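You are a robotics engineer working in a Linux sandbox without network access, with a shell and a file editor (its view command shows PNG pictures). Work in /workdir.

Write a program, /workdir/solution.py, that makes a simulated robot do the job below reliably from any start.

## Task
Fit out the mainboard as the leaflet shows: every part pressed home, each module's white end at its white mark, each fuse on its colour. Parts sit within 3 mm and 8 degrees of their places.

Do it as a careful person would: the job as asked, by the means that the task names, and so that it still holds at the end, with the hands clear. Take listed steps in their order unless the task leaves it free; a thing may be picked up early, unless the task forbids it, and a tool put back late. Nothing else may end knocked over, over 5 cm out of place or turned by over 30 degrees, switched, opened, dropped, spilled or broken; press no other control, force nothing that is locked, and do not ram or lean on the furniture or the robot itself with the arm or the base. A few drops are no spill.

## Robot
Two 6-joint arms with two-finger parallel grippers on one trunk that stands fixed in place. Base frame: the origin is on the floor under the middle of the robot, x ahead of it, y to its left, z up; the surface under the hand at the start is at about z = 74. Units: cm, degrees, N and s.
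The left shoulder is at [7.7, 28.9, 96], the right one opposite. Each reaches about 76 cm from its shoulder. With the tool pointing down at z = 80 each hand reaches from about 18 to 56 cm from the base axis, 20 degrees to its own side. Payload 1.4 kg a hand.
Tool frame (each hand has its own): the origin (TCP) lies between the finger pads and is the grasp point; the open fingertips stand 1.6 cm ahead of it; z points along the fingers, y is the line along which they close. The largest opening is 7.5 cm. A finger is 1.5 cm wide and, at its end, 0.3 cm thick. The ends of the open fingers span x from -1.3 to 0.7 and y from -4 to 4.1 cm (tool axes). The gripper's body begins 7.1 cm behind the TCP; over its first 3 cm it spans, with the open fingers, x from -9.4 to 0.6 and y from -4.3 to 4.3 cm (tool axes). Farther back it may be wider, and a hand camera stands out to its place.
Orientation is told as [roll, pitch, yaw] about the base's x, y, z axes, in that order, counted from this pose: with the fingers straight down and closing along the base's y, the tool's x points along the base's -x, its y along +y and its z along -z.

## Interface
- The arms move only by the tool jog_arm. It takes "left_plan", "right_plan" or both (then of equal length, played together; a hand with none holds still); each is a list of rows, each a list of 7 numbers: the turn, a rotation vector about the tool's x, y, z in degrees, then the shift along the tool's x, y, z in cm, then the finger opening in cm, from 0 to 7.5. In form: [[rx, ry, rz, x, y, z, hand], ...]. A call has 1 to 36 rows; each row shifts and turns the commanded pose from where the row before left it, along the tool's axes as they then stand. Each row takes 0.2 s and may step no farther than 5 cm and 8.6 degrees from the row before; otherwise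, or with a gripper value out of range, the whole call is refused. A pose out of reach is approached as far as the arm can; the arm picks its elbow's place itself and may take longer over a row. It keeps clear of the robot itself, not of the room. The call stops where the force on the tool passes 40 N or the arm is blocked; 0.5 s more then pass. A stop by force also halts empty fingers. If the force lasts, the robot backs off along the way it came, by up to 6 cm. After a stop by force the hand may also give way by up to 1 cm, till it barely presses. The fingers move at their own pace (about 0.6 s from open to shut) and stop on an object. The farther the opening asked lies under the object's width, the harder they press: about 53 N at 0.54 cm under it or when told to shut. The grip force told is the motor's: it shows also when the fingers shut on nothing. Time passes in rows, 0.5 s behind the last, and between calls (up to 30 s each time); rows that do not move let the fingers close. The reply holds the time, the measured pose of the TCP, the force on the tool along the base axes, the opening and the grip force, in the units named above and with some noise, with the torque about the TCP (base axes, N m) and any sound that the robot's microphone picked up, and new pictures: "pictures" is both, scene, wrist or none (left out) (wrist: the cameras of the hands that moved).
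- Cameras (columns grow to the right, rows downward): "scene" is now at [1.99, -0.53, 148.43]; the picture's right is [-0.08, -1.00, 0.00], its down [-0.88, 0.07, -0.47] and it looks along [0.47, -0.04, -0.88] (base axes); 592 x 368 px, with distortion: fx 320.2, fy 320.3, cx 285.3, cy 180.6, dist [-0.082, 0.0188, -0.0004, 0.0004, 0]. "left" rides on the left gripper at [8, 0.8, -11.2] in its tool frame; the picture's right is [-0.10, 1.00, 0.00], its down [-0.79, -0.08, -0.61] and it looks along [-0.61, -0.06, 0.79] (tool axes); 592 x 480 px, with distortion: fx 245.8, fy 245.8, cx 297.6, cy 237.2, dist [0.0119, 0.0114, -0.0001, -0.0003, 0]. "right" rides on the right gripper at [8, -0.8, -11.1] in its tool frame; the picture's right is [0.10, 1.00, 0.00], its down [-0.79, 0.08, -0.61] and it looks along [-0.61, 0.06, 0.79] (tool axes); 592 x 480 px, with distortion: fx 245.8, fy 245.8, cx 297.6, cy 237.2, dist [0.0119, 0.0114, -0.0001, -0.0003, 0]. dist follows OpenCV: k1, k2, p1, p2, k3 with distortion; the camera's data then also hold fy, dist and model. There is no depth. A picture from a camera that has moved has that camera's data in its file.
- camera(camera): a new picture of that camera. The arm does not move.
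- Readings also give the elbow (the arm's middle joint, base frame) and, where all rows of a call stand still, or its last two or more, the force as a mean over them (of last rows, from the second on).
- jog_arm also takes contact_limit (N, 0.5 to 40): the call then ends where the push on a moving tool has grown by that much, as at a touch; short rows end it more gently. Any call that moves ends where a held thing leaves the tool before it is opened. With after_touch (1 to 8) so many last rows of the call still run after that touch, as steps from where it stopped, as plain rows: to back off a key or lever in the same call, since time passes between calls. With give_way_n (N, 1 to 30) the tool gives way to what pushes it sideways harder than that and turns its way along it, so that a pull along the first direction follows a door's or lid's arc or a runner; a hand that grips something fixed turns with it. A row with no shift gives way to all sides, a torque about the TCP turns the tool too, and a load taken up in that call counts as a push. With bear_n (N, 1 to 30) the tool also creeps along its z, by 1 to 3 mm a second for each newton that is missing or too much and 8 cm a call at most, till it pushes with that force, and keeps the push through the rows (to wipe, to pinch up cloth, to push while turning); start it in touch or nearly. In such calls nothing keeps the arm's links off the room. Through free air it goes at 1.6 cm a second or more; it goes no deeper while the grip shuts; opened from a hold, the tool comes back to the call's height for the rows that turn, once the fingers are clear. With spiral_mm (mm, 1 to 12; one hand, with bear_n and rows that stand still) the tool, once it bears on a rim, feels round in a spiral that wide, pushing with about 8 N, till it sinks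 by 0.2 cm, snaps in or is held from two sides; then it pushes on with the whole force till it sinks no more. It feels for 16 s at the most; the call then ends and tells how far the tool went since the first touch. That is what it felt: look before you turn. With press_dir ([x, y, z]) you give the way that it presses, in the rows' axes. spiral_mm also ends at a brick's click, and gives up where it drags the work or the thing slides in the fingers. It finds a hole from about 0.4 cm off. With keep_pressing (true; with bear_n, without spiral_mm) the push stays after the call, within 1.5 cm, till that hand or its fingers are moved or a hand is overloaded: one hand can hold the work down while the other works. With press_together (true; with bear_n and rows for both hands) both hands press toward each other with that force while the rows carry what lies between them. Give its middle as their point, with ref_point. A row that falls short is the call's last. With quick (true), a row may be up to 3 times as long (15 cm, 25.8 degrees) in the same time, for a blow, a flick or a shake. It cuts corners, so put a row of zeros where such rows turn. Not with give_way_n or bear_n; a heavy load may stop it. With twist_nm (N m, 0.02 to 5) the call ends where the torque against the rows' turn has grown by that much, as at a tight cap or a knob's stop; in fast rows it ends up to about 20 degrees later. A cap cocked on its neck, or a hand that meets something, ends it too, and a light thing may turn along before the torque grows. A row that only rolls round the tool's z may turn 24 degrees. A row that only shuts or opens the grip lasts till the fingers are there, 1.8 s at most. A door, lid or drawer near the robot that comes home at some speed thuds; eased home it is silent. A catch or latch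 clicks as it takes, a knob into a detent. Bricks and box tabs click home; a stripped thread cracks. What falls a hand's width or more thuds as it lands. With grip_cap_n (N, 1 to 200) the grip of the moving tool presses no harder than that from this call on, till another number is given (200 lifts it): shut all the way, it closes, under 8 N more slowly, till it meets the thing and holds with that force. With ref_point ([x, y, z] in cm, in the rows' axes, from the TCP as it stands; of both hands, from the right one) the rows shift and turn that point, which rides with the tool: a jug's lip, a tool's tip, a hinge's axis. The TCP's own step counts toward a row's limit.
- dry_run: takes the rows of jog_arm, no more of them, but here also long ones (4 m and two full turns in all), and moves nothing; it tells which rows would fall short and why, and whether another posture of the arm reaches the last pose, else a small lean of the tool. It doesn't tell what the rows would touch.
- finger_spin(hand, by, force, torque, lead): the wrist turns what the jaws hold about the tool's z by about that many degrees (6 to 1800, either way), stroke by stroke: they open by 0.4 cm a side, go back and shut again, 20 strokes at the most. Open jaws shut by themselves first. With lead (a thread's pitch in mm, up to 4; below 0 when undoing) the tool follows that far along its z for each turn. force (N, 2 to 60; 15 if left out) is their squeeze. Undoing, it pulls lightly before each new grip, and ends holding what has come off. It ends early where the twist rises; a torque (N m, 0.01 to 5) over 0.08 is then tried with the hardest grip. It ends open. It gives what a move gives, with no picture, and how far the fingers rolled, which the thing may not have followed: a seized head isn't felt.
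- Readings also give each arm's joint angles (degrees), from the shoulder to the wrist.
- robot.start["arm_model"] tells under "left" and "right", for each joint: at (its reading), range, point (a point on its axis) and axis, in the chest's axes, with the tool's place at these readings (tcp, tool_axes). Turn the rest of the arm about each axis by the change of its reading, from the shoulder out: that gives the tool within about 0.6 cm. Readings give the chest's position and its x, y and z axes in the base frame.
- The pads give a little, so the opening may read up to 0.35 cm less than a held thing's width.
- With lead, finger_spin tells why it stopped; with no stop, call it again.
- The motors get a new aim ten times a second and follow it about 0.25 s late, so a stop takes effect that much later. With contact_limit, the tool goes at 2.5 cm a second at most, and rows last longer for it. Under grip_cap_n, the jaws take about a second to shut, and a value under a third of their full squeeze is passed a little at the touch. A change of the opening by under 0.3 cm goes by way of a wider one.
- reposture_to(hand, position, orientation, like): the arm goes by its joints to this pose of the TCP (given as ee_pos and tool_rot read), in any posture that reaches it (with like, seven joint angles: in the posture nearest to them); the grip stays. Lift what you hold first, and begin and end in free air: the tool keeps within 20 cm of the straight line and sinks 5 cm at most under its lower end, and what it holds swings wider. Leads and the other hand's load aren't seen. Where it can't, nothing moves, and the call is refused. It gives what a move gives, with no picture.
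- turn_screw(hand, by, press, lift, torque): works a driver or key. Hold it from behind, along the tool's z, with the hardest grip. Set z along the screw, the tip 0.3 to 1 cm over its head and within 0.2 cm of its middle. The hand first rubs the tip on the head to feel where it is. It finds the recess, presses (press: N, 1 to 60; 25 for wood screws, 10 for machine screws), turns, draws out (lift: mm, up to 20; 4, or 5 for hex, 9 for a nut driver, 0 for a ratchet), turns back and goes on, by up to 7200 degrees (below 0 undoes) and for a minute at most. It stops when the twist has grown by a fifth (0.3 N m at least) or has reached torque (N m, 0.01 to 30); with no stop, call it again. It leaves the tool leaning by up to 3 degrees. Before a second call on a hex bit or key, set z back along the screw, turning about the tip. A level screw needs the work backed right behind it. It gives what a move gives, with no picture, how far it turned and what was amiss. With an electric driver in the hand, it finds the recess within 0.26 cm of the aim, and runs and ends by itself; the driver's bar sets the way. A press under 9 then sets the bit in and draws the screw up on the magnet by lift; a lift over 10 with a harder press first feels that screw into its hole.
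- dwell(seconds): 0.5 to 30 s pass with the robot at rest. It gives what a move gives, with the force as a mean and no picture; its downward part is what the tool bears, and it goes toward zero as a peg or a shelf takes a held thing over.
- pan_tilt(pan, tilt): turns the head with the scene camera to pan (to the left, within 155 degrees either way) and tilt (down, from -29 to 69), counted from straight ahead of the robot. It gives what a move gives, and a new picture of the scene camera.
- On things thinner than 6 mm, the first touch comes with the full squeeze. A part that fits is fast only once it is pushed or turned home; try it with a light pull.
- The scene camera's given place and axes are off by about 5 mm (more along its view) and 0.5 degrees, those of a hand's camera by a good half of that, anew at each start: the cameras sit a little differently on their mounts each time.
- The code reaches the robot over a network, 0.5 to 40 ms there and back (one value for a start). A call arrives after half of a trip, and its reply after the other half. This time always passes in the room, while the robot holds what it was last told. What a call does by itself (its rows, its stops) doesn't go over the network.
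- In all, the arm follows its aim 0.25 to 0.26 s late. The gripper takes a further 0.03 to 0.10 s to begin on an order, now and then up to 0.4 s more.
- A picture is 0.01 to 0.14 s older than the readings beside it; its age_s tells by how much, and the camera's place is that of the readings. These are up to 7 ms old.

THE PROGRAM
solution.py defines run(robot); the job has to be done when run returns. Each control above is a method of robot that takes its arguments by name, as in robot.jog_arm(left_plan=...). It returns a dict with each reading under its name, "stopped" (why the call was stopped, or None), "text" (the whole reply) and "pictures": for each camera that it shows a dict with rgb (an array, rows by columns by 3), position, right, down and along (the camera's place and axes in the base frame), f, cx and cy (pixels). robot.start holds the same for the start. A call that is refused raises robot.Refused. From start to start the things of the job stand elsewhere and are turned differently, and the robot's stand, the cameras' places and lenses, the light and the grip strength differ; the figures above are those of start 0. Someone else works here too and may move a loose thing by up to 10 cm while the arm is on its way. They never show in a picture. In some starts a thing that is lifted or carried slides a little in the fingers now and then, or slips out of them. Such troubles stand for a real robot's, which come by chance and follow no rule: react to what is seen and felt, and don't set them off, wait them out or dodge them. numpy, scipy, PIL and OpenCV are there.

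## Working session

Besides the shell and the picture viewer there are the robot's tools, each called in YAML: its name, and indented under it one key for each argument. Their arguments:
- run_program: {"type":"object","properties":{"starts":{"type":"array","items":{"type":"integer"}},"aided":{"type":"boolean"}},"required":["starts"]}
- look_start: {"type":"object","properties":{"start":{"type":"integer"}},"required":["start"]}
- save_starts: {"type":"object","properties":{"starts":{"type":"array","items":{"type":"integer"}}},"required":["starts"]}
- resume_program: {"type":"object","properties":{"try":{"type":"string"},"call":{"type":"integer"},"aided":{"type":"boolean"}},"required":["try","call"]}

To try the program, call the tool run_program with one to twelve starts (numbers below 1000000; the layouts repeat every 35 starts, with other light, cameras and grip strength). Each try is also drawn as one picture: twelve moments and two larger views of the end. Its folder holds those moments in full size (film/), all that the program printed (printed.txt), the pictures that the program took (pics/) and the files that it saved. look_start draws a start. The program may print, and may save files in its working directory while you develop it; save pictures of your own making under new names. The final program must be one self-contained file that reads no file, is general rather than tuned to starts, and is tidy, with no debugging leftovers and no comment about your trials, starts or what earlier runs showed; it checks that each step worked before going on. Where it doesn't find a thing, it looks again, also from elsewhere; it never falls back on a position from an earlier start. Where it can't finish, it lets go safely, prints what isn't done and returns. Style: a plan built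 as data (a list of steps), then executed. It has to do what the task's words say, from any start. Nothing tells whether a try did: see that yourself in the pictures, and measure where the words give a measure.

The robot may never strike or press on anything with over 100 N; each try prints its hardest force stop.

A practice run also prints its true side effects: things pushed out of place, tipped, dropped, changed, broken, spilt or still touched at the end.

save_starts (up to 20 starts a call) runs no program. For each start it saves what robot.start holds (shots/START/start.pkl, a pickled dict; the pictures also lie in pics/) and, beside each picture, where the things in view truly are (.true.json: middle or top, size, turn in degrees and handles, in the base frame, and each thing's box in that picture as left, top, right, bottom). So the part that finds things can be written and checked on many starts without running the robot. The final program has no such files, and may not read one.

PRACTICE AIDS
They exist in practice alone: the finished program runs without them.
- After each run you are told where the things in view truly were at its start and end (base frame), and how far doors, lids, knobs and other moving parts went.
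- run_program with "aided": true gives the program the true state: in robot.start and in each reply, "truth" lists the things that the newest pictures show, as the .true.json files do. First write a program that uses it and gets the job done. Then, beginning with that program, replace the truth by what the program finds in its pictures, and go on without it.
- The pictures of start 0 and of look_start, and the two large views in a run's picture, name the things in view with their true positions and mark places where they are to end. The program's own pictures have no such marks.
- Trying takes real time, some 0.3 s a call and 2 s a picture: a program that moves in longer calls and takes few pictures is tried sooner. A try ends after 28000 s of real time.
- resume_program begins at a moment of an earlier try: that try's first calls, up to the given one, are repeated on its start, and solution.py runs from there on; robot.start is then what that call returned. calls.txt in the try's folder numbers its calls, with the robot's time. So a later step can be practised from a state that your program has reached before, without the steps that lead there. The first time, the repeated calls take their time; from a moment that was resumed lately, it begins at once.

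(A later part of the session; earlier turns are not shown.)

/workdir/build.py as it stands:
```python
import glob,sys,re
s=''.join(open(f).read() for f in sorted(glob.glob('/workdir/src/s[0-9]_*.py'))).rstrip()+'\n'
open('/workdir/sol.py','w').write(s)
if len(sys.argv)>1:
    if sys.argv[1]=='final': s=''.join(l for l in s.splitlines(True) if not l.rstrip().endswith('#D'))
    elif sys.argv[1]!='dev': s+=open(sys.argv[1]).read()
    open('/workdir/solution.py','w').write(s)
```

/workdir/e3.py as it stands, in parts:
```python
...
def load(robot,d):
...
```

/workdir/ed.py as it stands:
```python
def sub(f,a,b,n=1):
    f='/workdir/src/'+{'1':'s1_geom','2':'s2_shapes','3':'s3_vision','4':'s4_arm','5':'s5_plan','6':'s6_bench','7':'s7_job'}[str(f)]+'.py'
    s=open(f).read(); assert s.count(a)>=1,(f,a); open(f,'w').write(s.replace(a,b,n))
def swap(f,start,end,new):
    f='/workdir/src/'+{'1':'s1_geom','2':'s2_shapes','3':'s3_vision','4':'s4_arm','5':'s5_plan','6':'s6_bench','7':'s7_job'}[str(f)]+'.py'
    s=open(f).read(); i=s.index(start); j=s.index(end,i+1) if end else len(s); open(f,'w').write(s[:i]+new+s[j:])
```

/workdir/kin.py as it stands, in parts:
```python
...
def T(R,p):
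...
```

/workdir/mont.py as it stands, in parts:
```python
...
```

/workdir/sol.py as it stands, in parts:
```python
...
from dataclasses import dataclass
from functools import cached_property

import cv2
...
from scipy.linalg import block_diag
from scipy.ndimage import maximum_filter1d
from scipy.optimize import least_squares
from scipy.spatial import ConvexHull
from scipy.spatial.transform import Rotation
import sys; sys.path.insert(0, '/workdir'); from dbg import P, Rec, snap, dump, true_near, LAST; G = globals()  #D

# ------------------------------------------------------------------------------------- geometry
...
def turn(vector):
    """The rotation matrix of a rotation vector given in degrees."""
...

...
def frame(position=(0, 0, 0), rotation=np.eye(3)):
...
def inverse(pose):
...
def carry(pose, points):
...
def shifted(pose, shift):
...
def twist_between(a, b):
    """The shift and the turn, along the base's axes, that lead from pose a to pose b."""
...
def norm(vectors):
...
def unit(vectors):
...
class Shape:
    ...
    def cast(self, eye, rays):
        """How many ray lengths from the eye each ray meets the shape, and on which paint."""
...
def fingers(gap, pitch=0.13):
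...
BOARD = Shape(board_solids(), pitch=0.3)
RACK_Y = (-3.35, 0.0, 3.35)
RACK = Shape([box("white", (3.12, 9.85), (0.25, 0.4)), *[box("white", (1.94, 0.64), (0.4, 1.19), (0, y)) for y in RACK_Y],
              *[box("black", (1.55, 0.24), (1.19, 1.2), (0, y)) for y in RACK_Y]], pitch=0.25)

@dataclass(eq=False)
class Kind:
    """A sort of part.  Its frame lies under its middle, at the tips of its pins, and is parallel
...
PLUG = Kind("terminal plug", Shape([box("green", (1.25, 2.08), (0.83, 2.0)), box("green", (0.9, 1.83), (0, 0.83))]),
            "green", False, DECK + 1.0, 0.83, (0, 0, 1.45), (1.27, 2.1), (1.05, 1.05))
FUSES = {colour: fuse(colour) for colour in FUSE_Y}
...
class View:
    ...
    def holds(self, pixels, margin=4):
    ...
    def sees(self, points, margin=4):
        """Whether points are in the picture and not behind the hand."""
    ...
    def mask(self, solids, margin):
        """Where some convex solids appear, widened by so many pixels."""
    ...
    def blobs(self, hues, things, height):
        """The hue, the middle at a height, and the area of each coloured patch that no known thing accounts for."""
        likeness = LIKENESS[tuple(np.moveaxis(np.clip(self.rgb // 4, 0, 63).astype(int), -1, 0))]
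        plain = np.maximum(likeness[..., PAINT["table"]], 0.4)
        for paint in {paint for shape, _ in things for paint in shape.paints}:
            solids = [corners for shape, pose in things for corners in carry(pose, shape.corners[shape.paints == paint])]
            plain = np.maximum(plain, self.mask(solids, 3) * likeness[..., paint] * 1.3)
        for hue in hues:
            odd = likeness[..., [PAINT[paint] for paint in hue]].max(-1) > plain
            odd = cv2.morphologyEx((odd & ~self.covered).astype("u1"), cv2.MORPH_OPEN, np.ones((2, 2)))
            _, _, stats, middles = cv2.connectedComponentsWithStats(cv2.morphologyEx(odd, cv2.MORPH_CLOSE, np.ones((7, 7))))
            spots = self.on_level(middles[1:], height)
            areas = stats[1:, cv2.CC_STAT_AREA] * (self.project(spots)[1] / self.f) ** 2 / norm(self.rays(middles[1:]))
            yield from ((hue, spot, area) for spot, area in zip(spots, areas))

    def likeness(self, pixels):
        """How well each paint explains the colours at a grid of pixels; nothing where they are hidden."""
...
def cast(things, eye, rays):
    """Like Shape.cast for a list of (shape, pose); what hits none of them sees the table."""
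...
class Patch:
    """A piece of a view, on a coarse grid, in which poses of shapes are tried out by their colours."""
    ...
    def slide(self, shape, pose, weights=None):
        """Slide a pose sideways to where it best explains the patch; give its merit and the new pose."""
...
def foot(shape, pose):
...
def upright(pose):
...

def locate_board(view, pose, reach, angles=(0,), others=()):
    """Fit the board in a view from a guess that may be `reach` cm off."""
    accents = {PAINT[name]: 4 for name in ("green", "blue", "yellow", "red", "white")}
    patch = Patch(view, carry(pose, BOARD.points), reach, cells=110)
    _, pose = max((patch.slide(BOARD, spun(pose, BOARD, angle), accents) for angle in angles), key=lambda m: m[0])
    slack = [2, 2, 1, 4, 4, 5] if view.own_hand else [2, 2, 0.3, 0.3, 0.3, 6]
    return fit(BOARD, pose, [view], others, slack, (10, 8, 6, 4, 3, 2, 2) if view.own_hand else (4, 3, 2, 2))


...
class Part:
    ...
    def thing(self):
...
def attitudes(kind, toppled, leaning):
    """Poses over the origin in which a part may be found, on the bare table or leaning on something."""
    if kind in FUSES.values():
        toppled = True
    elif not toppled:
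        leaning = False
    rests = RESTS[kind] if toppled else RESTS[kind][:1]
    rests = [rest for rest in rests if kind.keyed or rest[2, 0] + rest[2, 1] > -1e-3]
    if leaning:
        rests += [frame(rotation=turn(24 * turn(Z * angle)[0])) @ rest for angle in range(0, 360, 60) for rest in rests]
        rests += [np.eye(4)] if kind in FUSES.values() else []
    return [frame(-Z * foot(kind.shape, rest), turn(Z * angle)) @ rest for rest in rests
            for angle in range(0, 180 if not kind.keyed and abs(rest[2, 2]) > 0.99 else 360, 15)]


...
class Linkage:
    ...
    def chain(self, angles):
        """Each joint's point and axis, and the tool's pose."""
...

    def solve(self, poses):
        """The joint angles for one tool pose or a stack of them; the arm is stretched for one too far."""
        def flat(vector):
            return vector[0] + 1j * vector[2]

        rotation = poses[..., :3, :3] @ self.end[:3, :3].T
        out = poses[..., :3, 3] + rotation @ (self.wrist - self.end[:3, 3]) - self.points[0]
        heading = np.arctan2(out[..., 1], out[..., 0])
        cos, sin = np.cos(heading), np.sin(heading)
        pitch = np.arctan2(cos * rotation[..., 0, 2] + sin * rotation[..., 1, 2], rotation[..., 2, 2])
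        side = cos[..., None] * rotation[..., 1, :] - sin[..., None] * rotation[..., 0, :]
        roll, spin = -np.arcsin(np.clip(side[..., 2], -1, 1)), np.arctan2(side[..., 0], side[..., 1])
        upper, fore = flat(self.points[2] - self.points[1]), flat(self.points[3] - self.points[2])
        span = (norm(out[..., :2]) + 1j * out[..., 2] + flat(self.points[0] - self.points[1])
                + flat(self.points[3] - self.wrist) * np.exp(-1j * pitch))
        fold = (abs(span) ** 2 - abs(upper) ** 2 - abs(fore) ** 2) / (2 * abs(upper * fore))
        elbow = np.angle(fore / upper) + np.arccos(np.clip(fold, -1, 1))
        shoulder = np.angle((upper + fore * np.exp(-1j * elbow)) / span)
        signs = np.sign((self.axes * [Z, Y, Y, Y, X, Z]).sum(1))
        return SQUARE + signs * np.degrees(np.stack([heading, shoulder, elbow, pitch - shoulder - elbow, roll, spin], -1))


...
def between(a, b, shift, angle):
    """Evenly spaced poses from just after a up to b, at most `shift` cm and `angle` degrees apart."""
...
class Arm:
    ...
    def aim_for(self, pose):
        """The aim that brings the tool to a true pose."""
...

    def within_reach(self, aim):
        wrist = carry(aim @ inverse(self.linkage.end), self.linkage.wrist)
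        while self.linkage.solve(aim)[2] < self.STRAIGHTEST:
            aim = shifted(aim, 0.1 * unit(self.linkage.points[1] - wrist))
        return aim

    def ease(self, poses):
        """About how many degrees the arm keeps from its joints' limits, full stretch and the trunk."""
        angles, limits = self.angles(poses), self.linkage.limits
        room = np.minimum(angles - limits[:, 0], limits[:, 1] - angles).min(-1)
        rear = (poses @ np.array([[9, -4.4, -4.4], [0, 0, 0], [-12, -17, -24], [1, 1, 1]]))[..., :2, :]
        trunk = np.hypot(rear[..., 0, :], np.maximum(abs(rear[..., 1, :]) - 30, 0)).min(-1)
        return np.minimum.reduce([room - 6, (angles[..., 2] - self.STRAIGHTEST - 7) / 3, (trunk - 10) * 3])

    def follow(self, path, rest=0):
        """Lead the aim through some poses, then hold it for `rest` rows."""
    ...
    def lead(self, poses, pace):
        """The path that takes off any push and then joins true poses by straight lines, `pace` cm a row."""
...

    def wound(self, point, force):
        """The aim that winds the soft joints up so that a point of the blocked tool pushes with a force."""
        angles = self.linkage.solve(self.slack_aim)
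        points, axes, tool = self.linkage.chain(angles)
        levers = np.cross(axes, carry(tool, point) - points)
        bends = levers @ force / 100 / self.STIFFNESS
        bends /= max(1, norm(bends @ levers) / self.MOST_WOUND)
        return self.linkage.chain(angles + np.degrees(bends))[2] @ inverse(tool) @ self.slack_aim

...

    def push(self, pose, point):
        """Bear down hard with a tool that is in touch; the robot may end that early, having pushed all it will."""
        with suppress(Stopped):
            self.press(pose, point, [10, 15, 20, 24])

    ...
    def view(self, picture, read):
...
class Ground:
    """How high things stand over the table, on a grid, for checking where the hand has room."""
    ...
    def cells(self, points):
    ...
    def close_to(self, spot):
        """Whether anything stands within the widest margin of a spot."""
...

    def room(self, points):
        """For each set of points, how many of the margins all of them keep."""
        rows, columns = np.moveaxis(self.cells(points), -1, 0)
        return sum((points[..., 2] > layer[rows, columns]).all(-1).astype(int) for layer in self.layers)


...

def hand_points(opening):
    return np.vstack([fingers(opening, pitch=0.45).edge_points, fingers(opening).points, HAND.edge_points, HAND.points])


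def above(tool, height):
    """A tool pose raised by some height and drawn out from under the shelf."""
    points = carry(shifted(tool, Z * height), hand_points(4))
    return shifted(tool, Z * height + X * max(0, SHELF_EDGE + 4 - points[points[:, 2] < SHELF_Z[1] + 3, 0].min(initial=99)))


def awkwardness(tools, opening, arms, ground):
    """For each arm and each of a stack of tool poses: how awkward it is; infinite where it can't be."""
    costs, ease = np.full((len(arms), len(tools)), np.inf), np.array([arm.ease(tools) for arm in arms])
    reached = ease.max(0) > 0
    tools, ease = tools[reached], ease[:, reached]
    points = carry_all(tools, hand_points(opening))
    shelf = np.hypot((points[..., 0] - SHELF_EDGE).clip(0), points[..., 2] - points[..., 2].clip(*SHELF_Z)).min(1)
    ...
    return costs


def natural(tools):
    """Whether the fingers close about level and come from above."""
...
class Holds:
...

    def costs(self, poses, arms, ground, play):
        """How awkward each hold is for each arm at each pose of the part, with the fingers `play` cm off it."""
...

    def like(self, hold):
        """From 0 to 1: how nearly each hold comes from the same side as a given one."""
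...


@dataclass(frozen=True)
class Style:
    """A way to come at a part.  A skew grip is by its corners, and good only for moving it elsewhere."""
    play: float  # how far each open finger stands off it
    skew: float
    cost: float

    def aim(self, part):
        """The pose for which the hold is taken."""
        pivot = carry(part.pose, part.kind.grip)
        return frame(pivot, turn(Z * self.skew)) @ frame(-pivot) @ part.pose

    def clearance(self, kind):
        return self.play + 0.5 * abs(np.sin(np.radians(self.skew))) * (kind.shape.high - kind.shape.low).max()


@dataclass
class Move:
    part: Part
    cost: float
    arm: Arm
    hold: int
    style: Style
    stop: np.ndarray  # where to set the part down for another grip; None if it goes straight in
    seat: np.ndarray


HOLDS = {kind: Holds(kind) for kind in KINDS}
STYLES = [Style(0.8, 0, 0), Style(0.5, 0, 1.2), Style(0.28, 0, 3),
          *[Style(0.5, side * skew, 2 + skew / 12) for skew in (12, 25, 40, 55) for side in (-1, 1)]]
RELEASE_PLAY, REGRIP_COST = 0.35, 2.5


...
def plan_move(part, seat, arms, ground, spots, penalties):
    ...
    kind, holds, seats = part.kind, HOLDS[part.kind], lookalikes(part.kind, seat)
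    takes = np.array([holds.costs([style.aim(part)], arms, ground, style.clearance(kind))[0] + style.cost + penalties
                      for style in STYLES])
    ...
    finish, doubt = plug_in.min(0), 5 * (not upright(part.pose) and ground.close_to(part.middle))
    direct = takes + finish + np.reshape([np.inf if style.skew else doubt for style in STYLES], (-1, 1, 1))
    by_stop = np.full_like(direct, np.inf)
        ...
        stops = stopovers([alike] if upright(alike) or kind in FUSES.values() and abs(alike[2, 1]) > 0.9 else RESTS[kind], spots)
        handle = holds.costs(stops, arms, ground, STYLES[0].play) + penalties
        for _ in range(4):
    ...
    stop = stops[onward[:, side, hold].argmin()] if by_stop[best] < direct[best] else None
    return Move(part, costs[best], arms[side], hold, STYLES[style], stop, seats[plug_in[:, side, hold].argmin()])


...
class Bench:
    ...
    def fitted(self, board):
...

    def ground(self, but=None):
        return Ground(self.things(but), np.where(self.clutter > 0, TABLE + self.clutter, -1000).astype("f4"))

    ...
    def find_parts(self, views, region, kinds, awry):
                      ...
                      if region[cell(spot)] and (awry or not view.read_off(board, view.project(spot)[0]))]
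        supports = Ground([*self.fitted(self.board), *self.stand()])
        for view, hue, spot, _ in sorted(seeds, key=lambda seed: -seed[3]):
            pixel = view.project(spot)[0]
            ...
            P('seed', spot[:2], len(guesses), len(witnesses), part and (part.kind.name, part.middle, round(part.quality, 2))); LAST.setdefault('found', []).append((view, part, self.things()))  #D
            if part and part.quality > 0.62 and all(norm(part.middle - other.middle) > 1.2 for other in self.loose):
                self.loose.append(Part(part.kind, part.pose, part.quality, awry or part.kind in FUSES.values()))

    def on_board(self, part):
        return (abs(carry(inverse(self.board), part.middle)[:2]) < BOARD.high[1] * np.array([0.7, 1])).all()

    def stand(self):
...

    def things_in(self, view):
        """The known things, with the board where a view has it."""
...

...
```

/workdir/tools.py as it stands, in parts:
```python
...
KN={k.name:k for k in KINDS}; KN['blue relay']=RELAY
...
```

View /workdir/v/a.png

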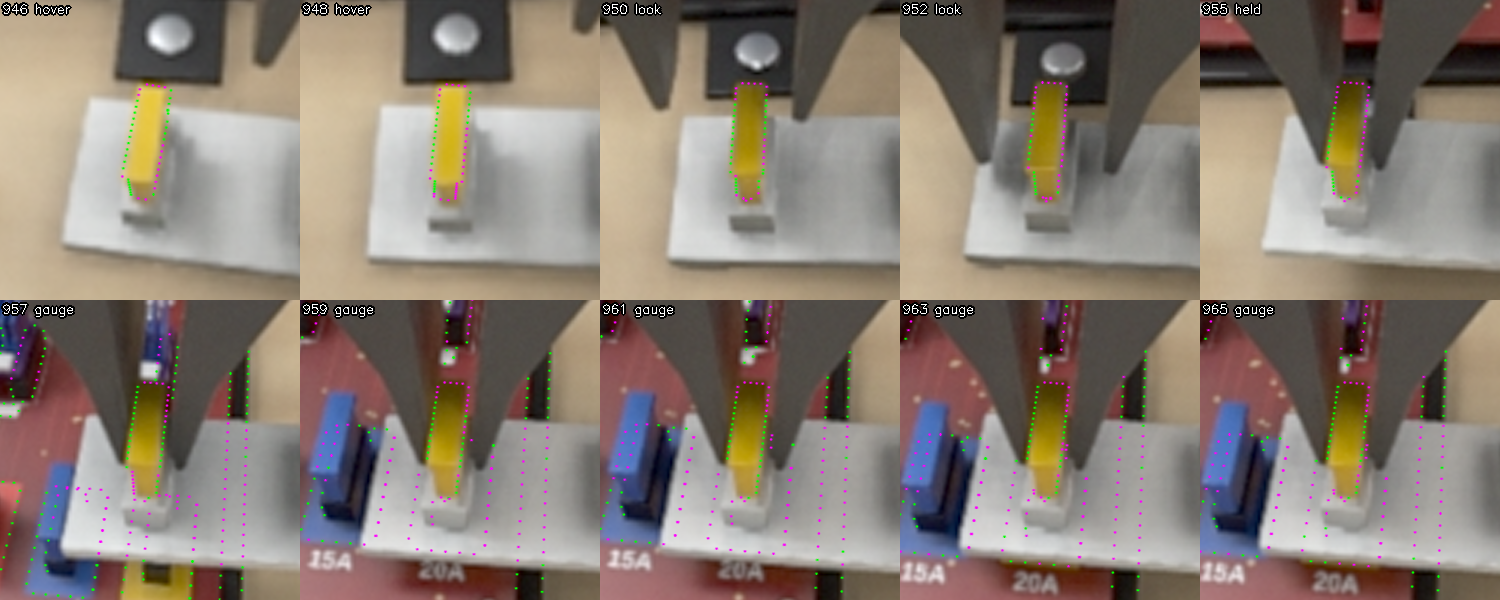

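```bash
cd /workdir; python3 build.py; python3 a3.py | cut -c1-520
```

```text
031_start0 371 red fuse Rx-43  (1 -23 79|0 -2 7 in11) P(-9 0 79|-1 -2 6 in0) (-46 -58 -4|-4 -7 -2 in0) (32 6 78|3 -1 6 in0) (14 4 77|2 -1 6 in3) P(3 2 70|1 -2 6 in0) (-7 14 77|0 0 6 in2) P(-9 17 11|-1 1 0 in42)!! (0 4 77|0 -1 7 in3) P(-10 6 70|-1 0 6 in0) (-26 -60 -6|-2 -6 -1 in0) (26 -1 75|3 -1 7 in0) (8 10 77|1 -2 7 in2) (-53 -66 -5|-5 -7 -1 in0) (27 -17 73|2 -2 7 in0) (4 5 61|0 0 6 in87)
031_start0 444 red fuse Rx-44  (11 -16 79|2 -2 7 in8) P(-13 14 16|-1 0 0 in36)!! (-20 -44 15|-2 -4 0 in0) (16 13 76|2 0 6 in4) (-37 -58 -8|-3 -6 -2 in0) (39 22 74|4 1 6 in0) (6 2 75|1 -1 7 in5) P(-11 11 13|-1 0 0 in55)!! (-2 10 67|0 0 6 in57) (-4 8 58|0 0 5 in96) (-14 -21 76|-1 -3 7 in0) P(-24 -21 72|-2 -3 6 in0) (-35 -64 -10|-3 -7 -2 in0) (-5 -36 11|0 -4 0 in4) (2 -37 11|0 -4 0 in2)
031_start0 713 yellow fuse Rx-43  (-8 -8 54|0 0 3 in55) P(-15 -7 17|-1 0 -1 in40)!!
031_start11 49 screen module Lx-11  (14 -13 41|2 0 5 in29) P(8 -12 37|1 0 5 in4)!! (17 -37 52|2 -2 6 in0) (1 -15 40|1 0 5 in55) P(-8 -15 -13|0 0 0 in98)
031_start11 407 relay Ry7  (2 1 23|-1 0 6 in93) P(1 1 20|-1 0 6 in80)!! (-7 -4 22|-2 0 6 in35) P(-8 -4 20|-2 0 6 in10) (-10 -3 23|-3 0 6 in2) P(-11 -4 20|-3 0 6 in1) (-7 1 22|-2 0 6 in0) P(-9 0 21|-2 0 6 in0) (-9 2 23|-2 0 6 in0) P(-11 2 21|-3 0 6 in0) (-14 -2 23|-3 0 6 in0) P(-15 -3 20|-3 0 6 in0) (-17 -5 22|-3 -1 6 in0) P(-18 -5 20|-3 -1 6 in0) (-4 -5 22|-2 0 6 in1) P(-5 -5 20|-2 -1 6 in0) (-9 10 23|-2 1 6 in0) P(-10 9 21|-3 1 6 in0) (-10 -9 22|-3 -1 6 in0) P(-11 -9 20|-3 -1 6 in0) (-9 -8 22|-3 -1 6 in0) P(-11 -8
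031_start11 759 blue fuse Rx-43  (8 6 73|1 1 5 in21) P(-16 22 18|-1 0 0 in4)!! (-32 -66 -7|-2 -7 -3 in0) (12 -28 18|2 -4 0 in7) (17 -26 18|2 -3 0 in0) (25 23 70|3 1 5 in0) (-7 27 58|0 1 4 in86) (-25 -53 -9|-2 -6 -3 in0) (-1 -23 16|1 -3 0 in3) P(-6 -43 -18|0 -5 -4 in0) (10 -20 18|2 -3 0 in1) P(3 -20 5|1 -3 -1 in9) (1 -25 16|1 -4 0 in4) P(-3 -44 -18|0 -5 -4 in0) (3 -23 16|1 -3 0 in2) P(-1 -42 -18|0 -5 -4 in0) (8 -22 18|1 -3 0 in1) P(0 -21 5|1 -3 -1 in8)
031_start11 832 blue fuse Rx-44  (21 -6 70|2 -1 5 in1) (-1 0 57|0 0 4 in86) P(-8 21 10|0 0 -1 in55)!! (-35 -71 -7|-3 -8 -2 in0) (3 -49 -14|1 -5 -3 in0) (20 -28 9|2 -3 -1 in0) (36 18 69|4 1 5 in0) (-1 21 54|0 1 4 in93) (-37 -61 -13|-3 -7 -3 in0) (4 -36 8|1 -4 -1 in0) (36 24 66|4 1 5 in0) (14 -4 69|2 -2 6 in1) (4 -2 69|1 -1 6 in2) P(-1 -61 -20|0 -7 -3 in0)
031_start11 892 blue fuse Rx-44  (2 -4 45|0 0 4 in84) P(-7 18 2|0 0 -1 in62)!! (-31 -62 -13|-3 -7 -2 in0) (-19 -62 -14|-2 -7 -2 in0) (40 8 63|4 0 6 in0) (26 15 64|3 0 6 in0) (-46 -71 -21|-4 -8 -3 in0) (35 0 62|4 -1 5 in0) (1 20 46|0 1 4 in94) (0 4 63|0 -1 6 in3) (-1 -5 64|0 -1 6 in1) P(-4 -1 60|0 -1 5 in0)!! (2 5 43|0 0 4 in96) P(-5 4 -2|0 0 -1 in96)
031_start2 88 processor module Ly5  (5 4 69|1 0 5 in21) P(3 3 53|1 0 4 in39)!! (10 -20 88|2 -2 7 in0) (11 5 72|2 0 6 in54) P(5 5 58|1 0 4 in87) (-19 2 68|-1 0 5 in39) P(-17 3 42|-1 0 3 in92)
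031_start22 229 driver module Ry-6  (-6 -8 17|0 -3 1 in72) P(-11 -17 -10|0 -4 -2 in8) (-9 26 59|0 0 5 in0) (-10 26 55|0 0 5 in0) (-18 5 76|-1 -2 7 in0) P(-19 4 73|-1 -2 7 in0) (-30 -51 -8|-2 -8 -2 in0) (-13 -38 -7|0 -6 -2 in0) (36 11 75|4 -2 7 in0) (-24 -36 -8|-1 -6 -2 in0) (18 17 75|3 -1 7 in0) (2 11 76|1 -1 7 in2) P(-9 25 9|0 0 0 in0)!! (-11 13 55|0 0 5 in92) (6 15 70|1 0 7 in3) P(4 13 67|1 0 6 in0)
031_start22 432 relay Ry-0  (15 13 43|1 -1 6 in43) P(10 28 -16|0 0 0 in0)!! (11 28 -9|0 0 1 in0)!! (11 29 4|0 0 2 in0)!! (11 29 3|0 0 2 in0)!! (-25 -14 -14|-3 -4 1 in0) (-9 -13 -13|-2 -4 1 in1) (10 10 44|0 -2 6 in77) P(11 10 41|0 -2 6 in14) (12 8 44|0 -2 6 in41) P(13 7 41|1 -2 6 in4) (15 6 44|1 -2 6 in9) P(16 6 41|1 -2 6 in0) (1 -11 -12|-1 -4 1 in52) (18 9 43|1 -2 6 in2) P(19 9 41|1 -2 6 in0) (15 4 44|1 -2 6 in1) P(17 4 41|1 -2 6 in0)
507 16
driver 77 rms after [0.07 0.12 0.07] raw [0.13 0.12 0.1 ]
relay 101 rms after [0.09 0.15 0.04] raw [0.26 0.16 0.36]
proc|screen 20 rms after [0.04 0.05 0.06] raw [0.07 0.07 0.1 ]
plug 4 rms after [0.11 0.02 0.06] raw [0.09 0.02 0.06]
fuse 58 rms after [0.05 0.14 0.08] raw [0.05 0.14 0.13]
```

```bash
cd /workdir; cat > a7.py <<'E'
from tools import *
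from scipy.special import expit
from scipy.ndimage import gaussian_filter
import re,sys
class Touch:
    STEPS = np.linspace(-0.72, 0.72, 49)

    def __init__(self, kind, ray, closing):
        self.kind, self.thin = kind, kind in FUSES.values()
        self.errors = self.STEPS[:, None, None] * ray + self.STEPS[:, None] * unit(np.cross(closing, Z))
        self.odds = np.outer(*[(1 + (self.STEPS / spread) ** 2 / 4) ** -2.5 for spread in (0.14, 0.08 if self.thin else 0.04)])
        self.astray = 0

    def weigh(self, off, pushed):
        x, y, z = np.moveaxis(off[:3] + self.errors, -1, 0)
        rim, ledge = self.kind.depth + 0.03 - 0.03 * pushed, 0.35 if self.thin else 2 if self.kind is PLUG else 0.25
        funnel = A + (0.16-A) * ((z - rim + 0.25) / 0.2).clip(0, 1)
        def inside(r): return expit((r+XT*self.thin - abs(x)) / 0.025) * expit((r - abs(y)) / 0.025)
        usual = 0 if pushed else rim - 0.2
        entered = inside(funnel) * (0.16 / funnel) * (4 * np.exp(-0.5 * ((z - usual) / 0.08) ** 2) + 0.7 * ((z > 0) & (z < rim - 0.05 - 0.1 * pushed)))
        over = expit((ledge + 0.05 - abs(y)) / 0.03)
        resting = (1 - 0.9 * inside(0.12)) * over * 8 * np.exp(-0.5 * ((z - rim) / 0.05) ** 2)
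        beside = expit((abs(y) - ledge) / 0.03) * (1.5 * np.exp(-0.5 * ((z + 0.05) / 0.15) ** 2) + 0.3 * (z < rim))
        odds = gaussian_filter(self.odds, (0.5, self.thin * (1 + D * pushed + 4 * self.astray) + 0.5))
        cases = odds * np.array([entered, resting, beside, np.full_like(z, 0.02)])
        cases /= cases.sum()
        self.odds = cases.sum(0)
        self.entered, _, self.astray, _ = cases.sum((1, 2))
        return cases.sum((1, 2)), self.errors[np.unravel_index(gaussian_filter(self.odds, 1.5).argmax(), self.odds.shape)]
EP=pickle.load(open('PK.pkl','rb'))
for A,XT,D in [(.06,0,2.5),(.06,.07,2.5),(.08,.07,2.5),(.08,.07,4),(.1,.07,4)]:
    R=[]
    for e in EP:
        k=KN[e['kind']]; T=Touch(k,e['obs'][1]['ray'],e['obs'][1]['closing'])
        if not e['final'] or e['final'][0].split()[-1]!=e['kind'].split()[-1] or 'fuse' in e['kind'] and e['final'][0]!=e['kind']: continue
        if e['run'].endswith('22') and e['tag'][0]=='R' or 'relay' in e['kind']: continue
        for o in e['obs'][1:]:
            p,err=T.weigh(o['off'],o['pushed']); t=np.array(o['true'][1])-e['final'][1]
            if norm(t)>2: continue
            isin=t[2]<k.depth-0.08 and abs(t[0])<.15 and abs(t[1])<.15
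            R.append((o['pushed'],isin,t[2],p[0],T.thin))
    R=np.array(R,float); m=R[:,0]>0
    print(A,XT,D); print(' pushed in   ',np.sort(R[m&(R[:,1]>0)&(R[:,2]<.35),3])[:12]); print(' pushed out  ',np.sort(R[m&(R[:,1]==0),3])[-10:])
    print(' peck in',np.sort(R[~m&(R[:,1]>0),3])[:14],' peck out >.3',(R[~m&(R[:,1]==0),3]>.3).sum(),(~m&(R[:,1]==0)).sum())
E
python3 a7.py
```

```text
0.06 0 2.5
 pushed in    [0.04 0.36 0.4  0.42 0.55 0.55 0.62 0.86 0.87 0.89 0.92 0.95]
 pushed out   [0.   0.   0.   0.   0.   0.   0.01 0.06 0.08 0.09]
 peck in [0.21 0.21 0.24 0.29 0.31 0.39 0.4  0.55 0.55 0.55 0.55 0.57 0.59 0.62]  peck out >.3 12 154
0.06 0.07 2.5
 pushed in    [0.35 0.69 0.78 0.79 0.83 0.85 0.91 0.92 0.96 0.96 0.97 0.97]
 pushed out   [0.   0.   0.   0.   0.   0.01 0.01 0.09 0.14 0.19]
 peck in [0.21 0.24 0.31 0.33 0.39 0.4  0.55 0.55 0.55 0.59 0.6  0.62 0.64 0.68]  peck out >.3 13 154
0.08 0.07 2.5
 pushed in    [0.46 0.71 0.79 0.81 0.86 0.87 0.94 0.94 0.96 0.96 0.97 0.97]
 pushed out   [0.   0.   0.   0.   0.01 0.01 0.01 0.09 0.14 0.18]
 peck in [0.21 0.25 0.31 0.33 0.4  0.49 0.54 0.55 0.57 0.59 0.59 0.61 0.63 0.68]  peck out >.3 14 154
0.08 0.07 4
 pushed in    [0.46 0.71 0.76 0.77 0.81 0.83 0.87 0.91 0.92 0.93 0.94 0.94]
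 pushed out   [0.   0.   0.   0.01 0.01 0.01 0.01 0.13 0.15 0.17]
 peck in [0.21 0.25 0.31 0.33 0.4  0.49 0.54 0.55 0.57 0.59 0.59 0.61 0.63 0.68]  peck out >.3 14 154
0.1 0.07 4
 pushed in    [0.55 0.72 0.77 0.78 0.83 0.84 0.9  0.91 0.93 0.93 0.94 0.94]
 pushed out   [0.   0.   0.   0.01 0.01 0.01 0.01 0.13 0.15 0.17]
 peck in [0.22 0.25 0.31 0.33 0.39 0.53 0.55 0.58 0.58 0.59 0.59 0.61 0.62 0.68]  peck out >.3 14 154
```

```bash
cd /workdir; cp -r src old/src_ctx8a; cat > e1.py <<'E'
from ed import *
# ---- imports
sub(1,"from functools import cached_property\n","from functools import cached_property, lru_cache\n")
sub(1,"from scipy.ndimage import maximum_filter1d\n","from scipy.ndimage import gaussian_filter, maximum_filter1d\n")
sub(1,"from scipy.spatial.transform import Rotation\n","from scipy.spatial.transform import Rotation\nfrom scipy.special import expit\n")
# ---- shapes
sub(2,"RACK_Y = (-3.35, 0.0, 3.35)\n","RACK_Y, RACK_SEAT = (-3.35, 0.0, 3.35), 0.54\n")
# ---- vision
swap(3,"        plain = np.maximum(likeness[..., PAINT[\"table\"]], 0.4)\n","            _, _, stats, middles",
'''        plain, known = np.maximum(likeness[..., PAINT["table"]], 0.4), np.zeros(likeness.shape, bool)
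        for paint in {paint for shape, _ in things for paint in shape.paints}:
            solids = [corners for shape, pose in things for corners in carry(pose, shape.corners[shape.paints == paint])]
            known[..., paint] = self.mask(solids, 3)
        plain = np.maximum(plain, 1.3 * (known * likeness).max(-1))
        for hue in hues:
            paints = [PAINT[paint] for paint in hue]
            odd = (likeness[..., paints].max(-1) > plain) & ~known[..., paints].any(-1)
            odd = cv2.morphologyEx((odd & ~self.covered).astype("u1"), cv2.MORPH_OPEN, np.ones((2, 2)))
''')
sub(3,'''def locate_board(view''','''def at_rest(kind, pose):
    """The pose in which a part comes to lie if it is let go just over the table."""
    up = max((rest[2, :3] for rest in RESTS[kind]), key=lambda up: up @ pose[2, :3])
    middle, levelling = carry(pose, kind.shape.middle), Rotation.align_vectors([Z], [pose[:3, :3] @ up])[0].as_matrix()
    pose = frame(middle, levelling) @ frame(-middle) @ pose
    return shifted(pose, Z * (TABLE - foot(kind.shape, pose)))


def in_sight(view, shape, pose, others):
    """The share of a shape that is in a view and not behind something else."""
    points = carry(pose, shape.edge_points)
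    return np.mean(view.sees(points) & (cast(others, view.eye, points - view.eye)[0] > 1))


def locate_board(view''')
# ---- arm
swap(4,"    def within_reach(self, aim):","    def ease(self",'''    def within_reach(self, aim):
        """An aim drawn in from full stretch and, about the TCP, turned back from the joints' limits."""
        wrist = carry(aim @ inverse(self.linkage.end), self.linkage.wrist)
        while self.linkage.solve(aim)[2] < self.STRAIGHTEST:
            aim = shifted(aim, 0.1 * unit(self.linkage.points[1] - wrist))
        for _ in range(6):
            angles = self.linkage.solve(aim)
            if (angles != self.linkage.inside(angles, 2)).any():
                aim = frame(aim[:3, 3], self.linkage.chain(self.linkage.inside(angles, 3))[2][:3, :3])
        return aim

''')
sub(4,'''    def solve(self, poses):''','''    def inside(self, angles, margin):
        return angles.clip(self.limits[:, 0] + margin, self.limits[:, 1] - margin)

    def solve(self, poses):''')
swap(4,"    def wound(self","    def push(self",'''    def wound(self, point, force, most):
        """The aim, `most` cm off at the most, that winds the soft joints up so that a point of the blocked tool pushes with a force."""
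        angles = self.linkage.solve(self.slack_aim)
        points, axes, tool = self.linkage.chain(angles)
        levers = np.cross(axes, carry(tool, point) - points)
        bends = levers @ force / 100 / self.STIFFNESS
        bends /= max(1, norm(bends @ levers) / most)
        return self.linkage.chain(self.linkage.inside(angles + np.degrees(bends), 2.5))[2] @ inverse(tool) @ self.slack_aim

    def press(self, pose, point, forces, rise=0.0, stir=(0, 0, 0), most=MOST_WOUND):
        """Come down on a pose from `rise` cm above and push a point of the tool down with each force in turn.

        Meanwhile the aim is stirred: by so many cm along x and y, and degrees about z.
        """
        path = []
        if rise:
            path = self.lead([shifted(pose, Z * rise)], 2)
            path += between(self.slack_aim, self.aim_for(pose), 0.4, 8)
        self.slack_aim = self.within_reach(self.aim_for(pose))
        for k, force in enumerate(forces):
            phase, fade = k * np.pi / 3, min(1, (len(forces) - 1 - k) / 3)
            x, y, angle = fade * np.array(stir) * [np.cos(phase), np.sin(phase), np.sin(1.5 * phase)]
            aim = self.wound(point, -Z * force, most)
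            centre = frame(carry(aim, point))
            path.append(centre @ frame((x, y, 0), turn(Z * angle)) @ inverse(centre) @ aim)
        self.follow(path, rest=1)

''')
# ---- planning
sub(5,'''    def room(self, points):''','''    def clearance(self, points):
        """For each set of points, how far it is from resting on the table or, well inside its edge, on a thing."""
        tops = cv2.erode(self.tops, np.ones((5, 5)))[tuple(np.moveaxis(self.cells(points), -1, 0))]
        return (points[..., 2] - np.maximum(tops, TABLE)).min(-1)

    def room(self, points):''')
swap(5,"def hand_points(","def above(",'''@lru_cache(200)
def hand_points(*gaps):
    """Points on the hand, with the fingers at each of some openings."""
    shapes = [HAND, *[fingers(gap, pitch=0.45) for gap in gaps]]
    return np.vstack([points for shape in shapes for points in (shape.edge_points, shape.points)])


''')
sub(5,"def awkwardness(tools, opening, arms, ground):","def awkwardness(tools, gaps, arms, ground):")
sub(5,"hand_points(opening))","hand_points(*gaps))")
swap(5,"    def costs(self, poses","    def like(",'''    def costs(self, poses, arms, ground, *gaps):
        """How awkward each hold is for each arm at each pose of the part; each of `gaps` has an opening for x and one for y."""
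        tools = np.asarray(poses)[:, None] @ self.tools
        costs = np.full((len(poses), len(arms), len(self.tools)), np.inf)
        for axis, its_gaps in enumerate(zip(*gaps)):
            where = np.nonzero(natural(tools) & (self.axes == axis))
            costs[where[0], :, where[1]] = awkwardness(tools[where], np.round(its_gaps, 1), arms, ground).T
        return costs + self.risks

''')
swap(5,"@dataclass(frozen=True)\nclass Style","@dataclass\nclass Move",'''@dataclass(frozen=True)
class Style:
    """A way to come at a part.  Only a plain one gives a grip that is good for more than moving it elsewhere."""
    play: float   # how far each open finger stands off it
    skew: float   # how far the hand is turned about the vertical
    slide: float  # how much nearer to its pins it is taken
    lift: float   # how much higher

    @property
    def plain(self):
        return not (self.skew or self.slide or self.lift)

    @property
    def cost(self):
        return 10 * (0.8 - self.play) ** 1.8 + (not self.plain) + abs(self.skew) / 18 + 1.5 * self.slide + 7 * self.lift

    def aim(self, part):
        """The pose for which the hold is taken."""
        pose = part.pose @ frame(-Z * self.slide)
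        pivot = carry(pose, part.kind.grip)
        return frame(pivot + Z * self.lift, turn(Z * self.skew)) @ frame(-pivot) @ pose

    def openings(self, part):
        points = carry(inverse(self.aim(part)) @ part.pose, part.kind.shape.points) - part.kind.grip
        return 2 * self.play + (2 * abs(points[:, :2]).max(0) if self.skew else np.array(part.kind.widths))

    def costs(self, part, arms, ground):
        """How awkward each hold is for each arm, with the fingers open and shut."""
        return HOLDS[part.kind].costs([self.aim(part)], arms, ground, self.openings(part), part.kind.widths)[0] + self.cost


''')
swap(5,"STYLES = [","RELEASE_PLAY, REGRIP",'''STYLES = sorted(itertools.starmap(Style, itertools.product((0.8, 0.5, 0.28), (0, *range(-75, -1, 15), *range(15, 91, 15)),
                                                           (0, 0.5, 1), (0, 0.15, 0.3))), key=lambda style: style.cost)
''')
swap(5,"    takes = np.array([holds.costs(","    if kind in FUSES.values():\n        plug_in",'''    widths, styles, takes = np.array(kind.widths), [], []
    for style in STYLES:
        if takes and style.cost > np.min(takes) + 2:
            break
        if not style.slide or kind in FUSES.values() and not upright(part.pose):
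            styles.append(style)
            takes.append(style.costs(part, arms, ground) + penalties)
    takes = np.array(takes)
    plug_in = holds.costs([shifted(pose, Z * 0.3) for pose in seats], arms, ground, widths + 2 * RELEASE_PLAY)
''')
sub(5,"[np.inf if style.skew else doubt for style in STYLES]","[doubt if style.plain else np.inf for style in styles]")
sub(5,"holds.costs(stops, arms, ground, STYLES[0].play) + penalties","holds.costs(stops, arms, ground, widths + 2 * STYLES[0].play, widths) + penalties")
sub(5,"hold, STYLES[style], stop","hold, styles[style], stop")
# ---- bench
sub(6,'''    def ground(self, but=None):''','''    def supports(self):
        """What a part may lie on or lean on."""
        return Ground([*self.fitted(self.board), *self.stand()])

    def ground(self, but=None):''')
sub(6,"        supports = Ground([*self.fitted(self.board), *self.stand()])\n        for view, hue","        supports = self.supports()\n        for view, hue")
swap(6,"            if part and part.quality > 0.62","    def on_board(",'''            taken = [other.middle for other in self.loose] + [carry(pose, shape.middle) for shape, pose in self.fitted(self.board)[1:]]
            if part and part.quality > 0.62 and all(norm(part.middle - middle) > 1.2 for middle in taken):
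                part.awry = awry or part.kind in FUSES.values()
                self.loose.append(self.settle(part, view))

    def settle(self, part, view):
        """Move a part along the line of sight, which tells least about it, until it rests on what is under it."""
        ray = unit(part.middle - view.eye)
        if part.pose[2, 2] > 0.9 and self.on_board(part):
            return part
        if part.pose[2, 2] > 0.9 and part.kind in FUSES.values() and self.rack is not None:
            for seat in (self.rack @ frame((0, y, RACK_SEAT)) for y in RACK_Y):
                if norm(np.cross(carry(seat, part.kind.shape.middle) - part.middle, ray)) < 0.8:
                    part.pose = seat
                    return part
        steps = np.linspace(-1.5, 1.5, 61)
        gaps = self.supports().clearance(carry(part.pose, part.kind.shape.edge_points) + steps[:, None, None] * ray)
        part.pose = shifted(part.pose, ray * steps[(abs(gaps) + 0.1 * abs(steps)).argmin()])
        return part

''')
sub(6,'''    def things_in(self, view):''','''    def see_rack(self, view, spot):
        """Bring the rack's pose up to date if it is close to a spot; tell whether nothing says that it has gone."""
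        if self.rack is None or not Ground(self.stand()).close_to(spot):
            return True
        others = [*self.fitted(self.board), *[part.thing for part in self.loose]]
        slid = Patch(view, carry(self.rack, RACK.points), 1.2, others, 80).slide(RACK, self.rack, {PAINT["black"]: 4})[1]
        fits = [fit(RACK, pose, [view], others, [0.4, 0.4, 0.15, 0.5, 0.5, 3], (7, 5, 3, 2, 2)) for pose in (self.rack, slid)]
        found = max(fits, key=lambda option: option.count)
        P('  rack', found.share, found.count, twist_between(self.rack, found.pose), in_sight(view, RACK, self.rack, others))  #D
        if found.share > 0.45:
            self.rack = found.pose
        return found.share > 0.45 or in_sight(view, RACK, self.rack, others) < 0.3

    def things_in(self, view):''')
E
python3 e1.py; grep -n "awkwardness\|clearance(\|\.press(\|hand_points" src/*.py | cut -c1-170
```

```text
src/s4_arm.py:220:            self.press(pose, point, [10, 15, 20, 24])
src/s5_plan.py:38:    def clearance(self, points):
src/s5_plan.py:55:def hand_points(*gaps):
src/s5_plan.py:63:    points = carry(shifted(tool, Z * height), hand_points(4))
src/s5_plan.py:67:def awkwardness(tools, gaps, arms, ground):
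src/s5_plan.py:72:    points = carry_all(tools, hand_points(*gaps))
src/s5_plan.py:112:            costs[where[0], :, where[1]] = awkwardness(tools[where], np.round(its_gaps, 1), arms, ground).T
src/s6_bench.py:59:        points = np.vstack([hand_points(arm.opening), *([carry(grip.held, grip.kind.shape.points)] if grip else [])])
src/s6_bench.py:263:        gaps = self.supports().clearance(carry(part.pose, part.kind.shape.edge_points) + steps[:, None, None] * ray)
src/s7_job.py:146:        arm.opening = min(width + 2 * style.clearance(kind) + 1.8, WIDEST)
src/s7_job.py:152:        arm.opening, others = min(width + 2 * style.clearance(kind), WIDEST), self.things(part)
src/s7_job.py:162:                arm.press(tips_at(foot(*part.thing) - 0.1), FINGERTIPS[tips.argmin()], [2, 4], rise=1.5)
src/s7_job.py:168:                arm.press(tips_at(foot(*part.thing) - 0.1), FINGERTIPS[tips.argmin()], [2, 4], rise=1.5)
src/s7_job.py:213:        arm.press(grip.tool_for(shifted(pose, -Z * 0.3)), carry(grip.held @ inverse(pose), underside), [2, 4], rise=1.5)
src/s7_job.py:223:        costs = awkwardness(tools, grip.arm.gap + 1.2, [grip.arm], ground)[0] + 20 * ~natural(tools) - stops[:, 2, 2]
src/s7_job.py:259:            arm.press(shifted(home, Z * (kind.depth - 0.15)), point, np.linspace(0.5, 5, 10), rise=2.2, stir=0.3, twist=1)
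src/s7_job.py:277:            arm.press(home, point, [10, 0])
src/s7_job.py:308:        costs = awkwardness(np.array([tool for tool, _ in options]), 0, self.arms, self.ground())
src/s7_job.py:318:            arm.press(tool, tip, [1, 2, 4], rise=2)
```

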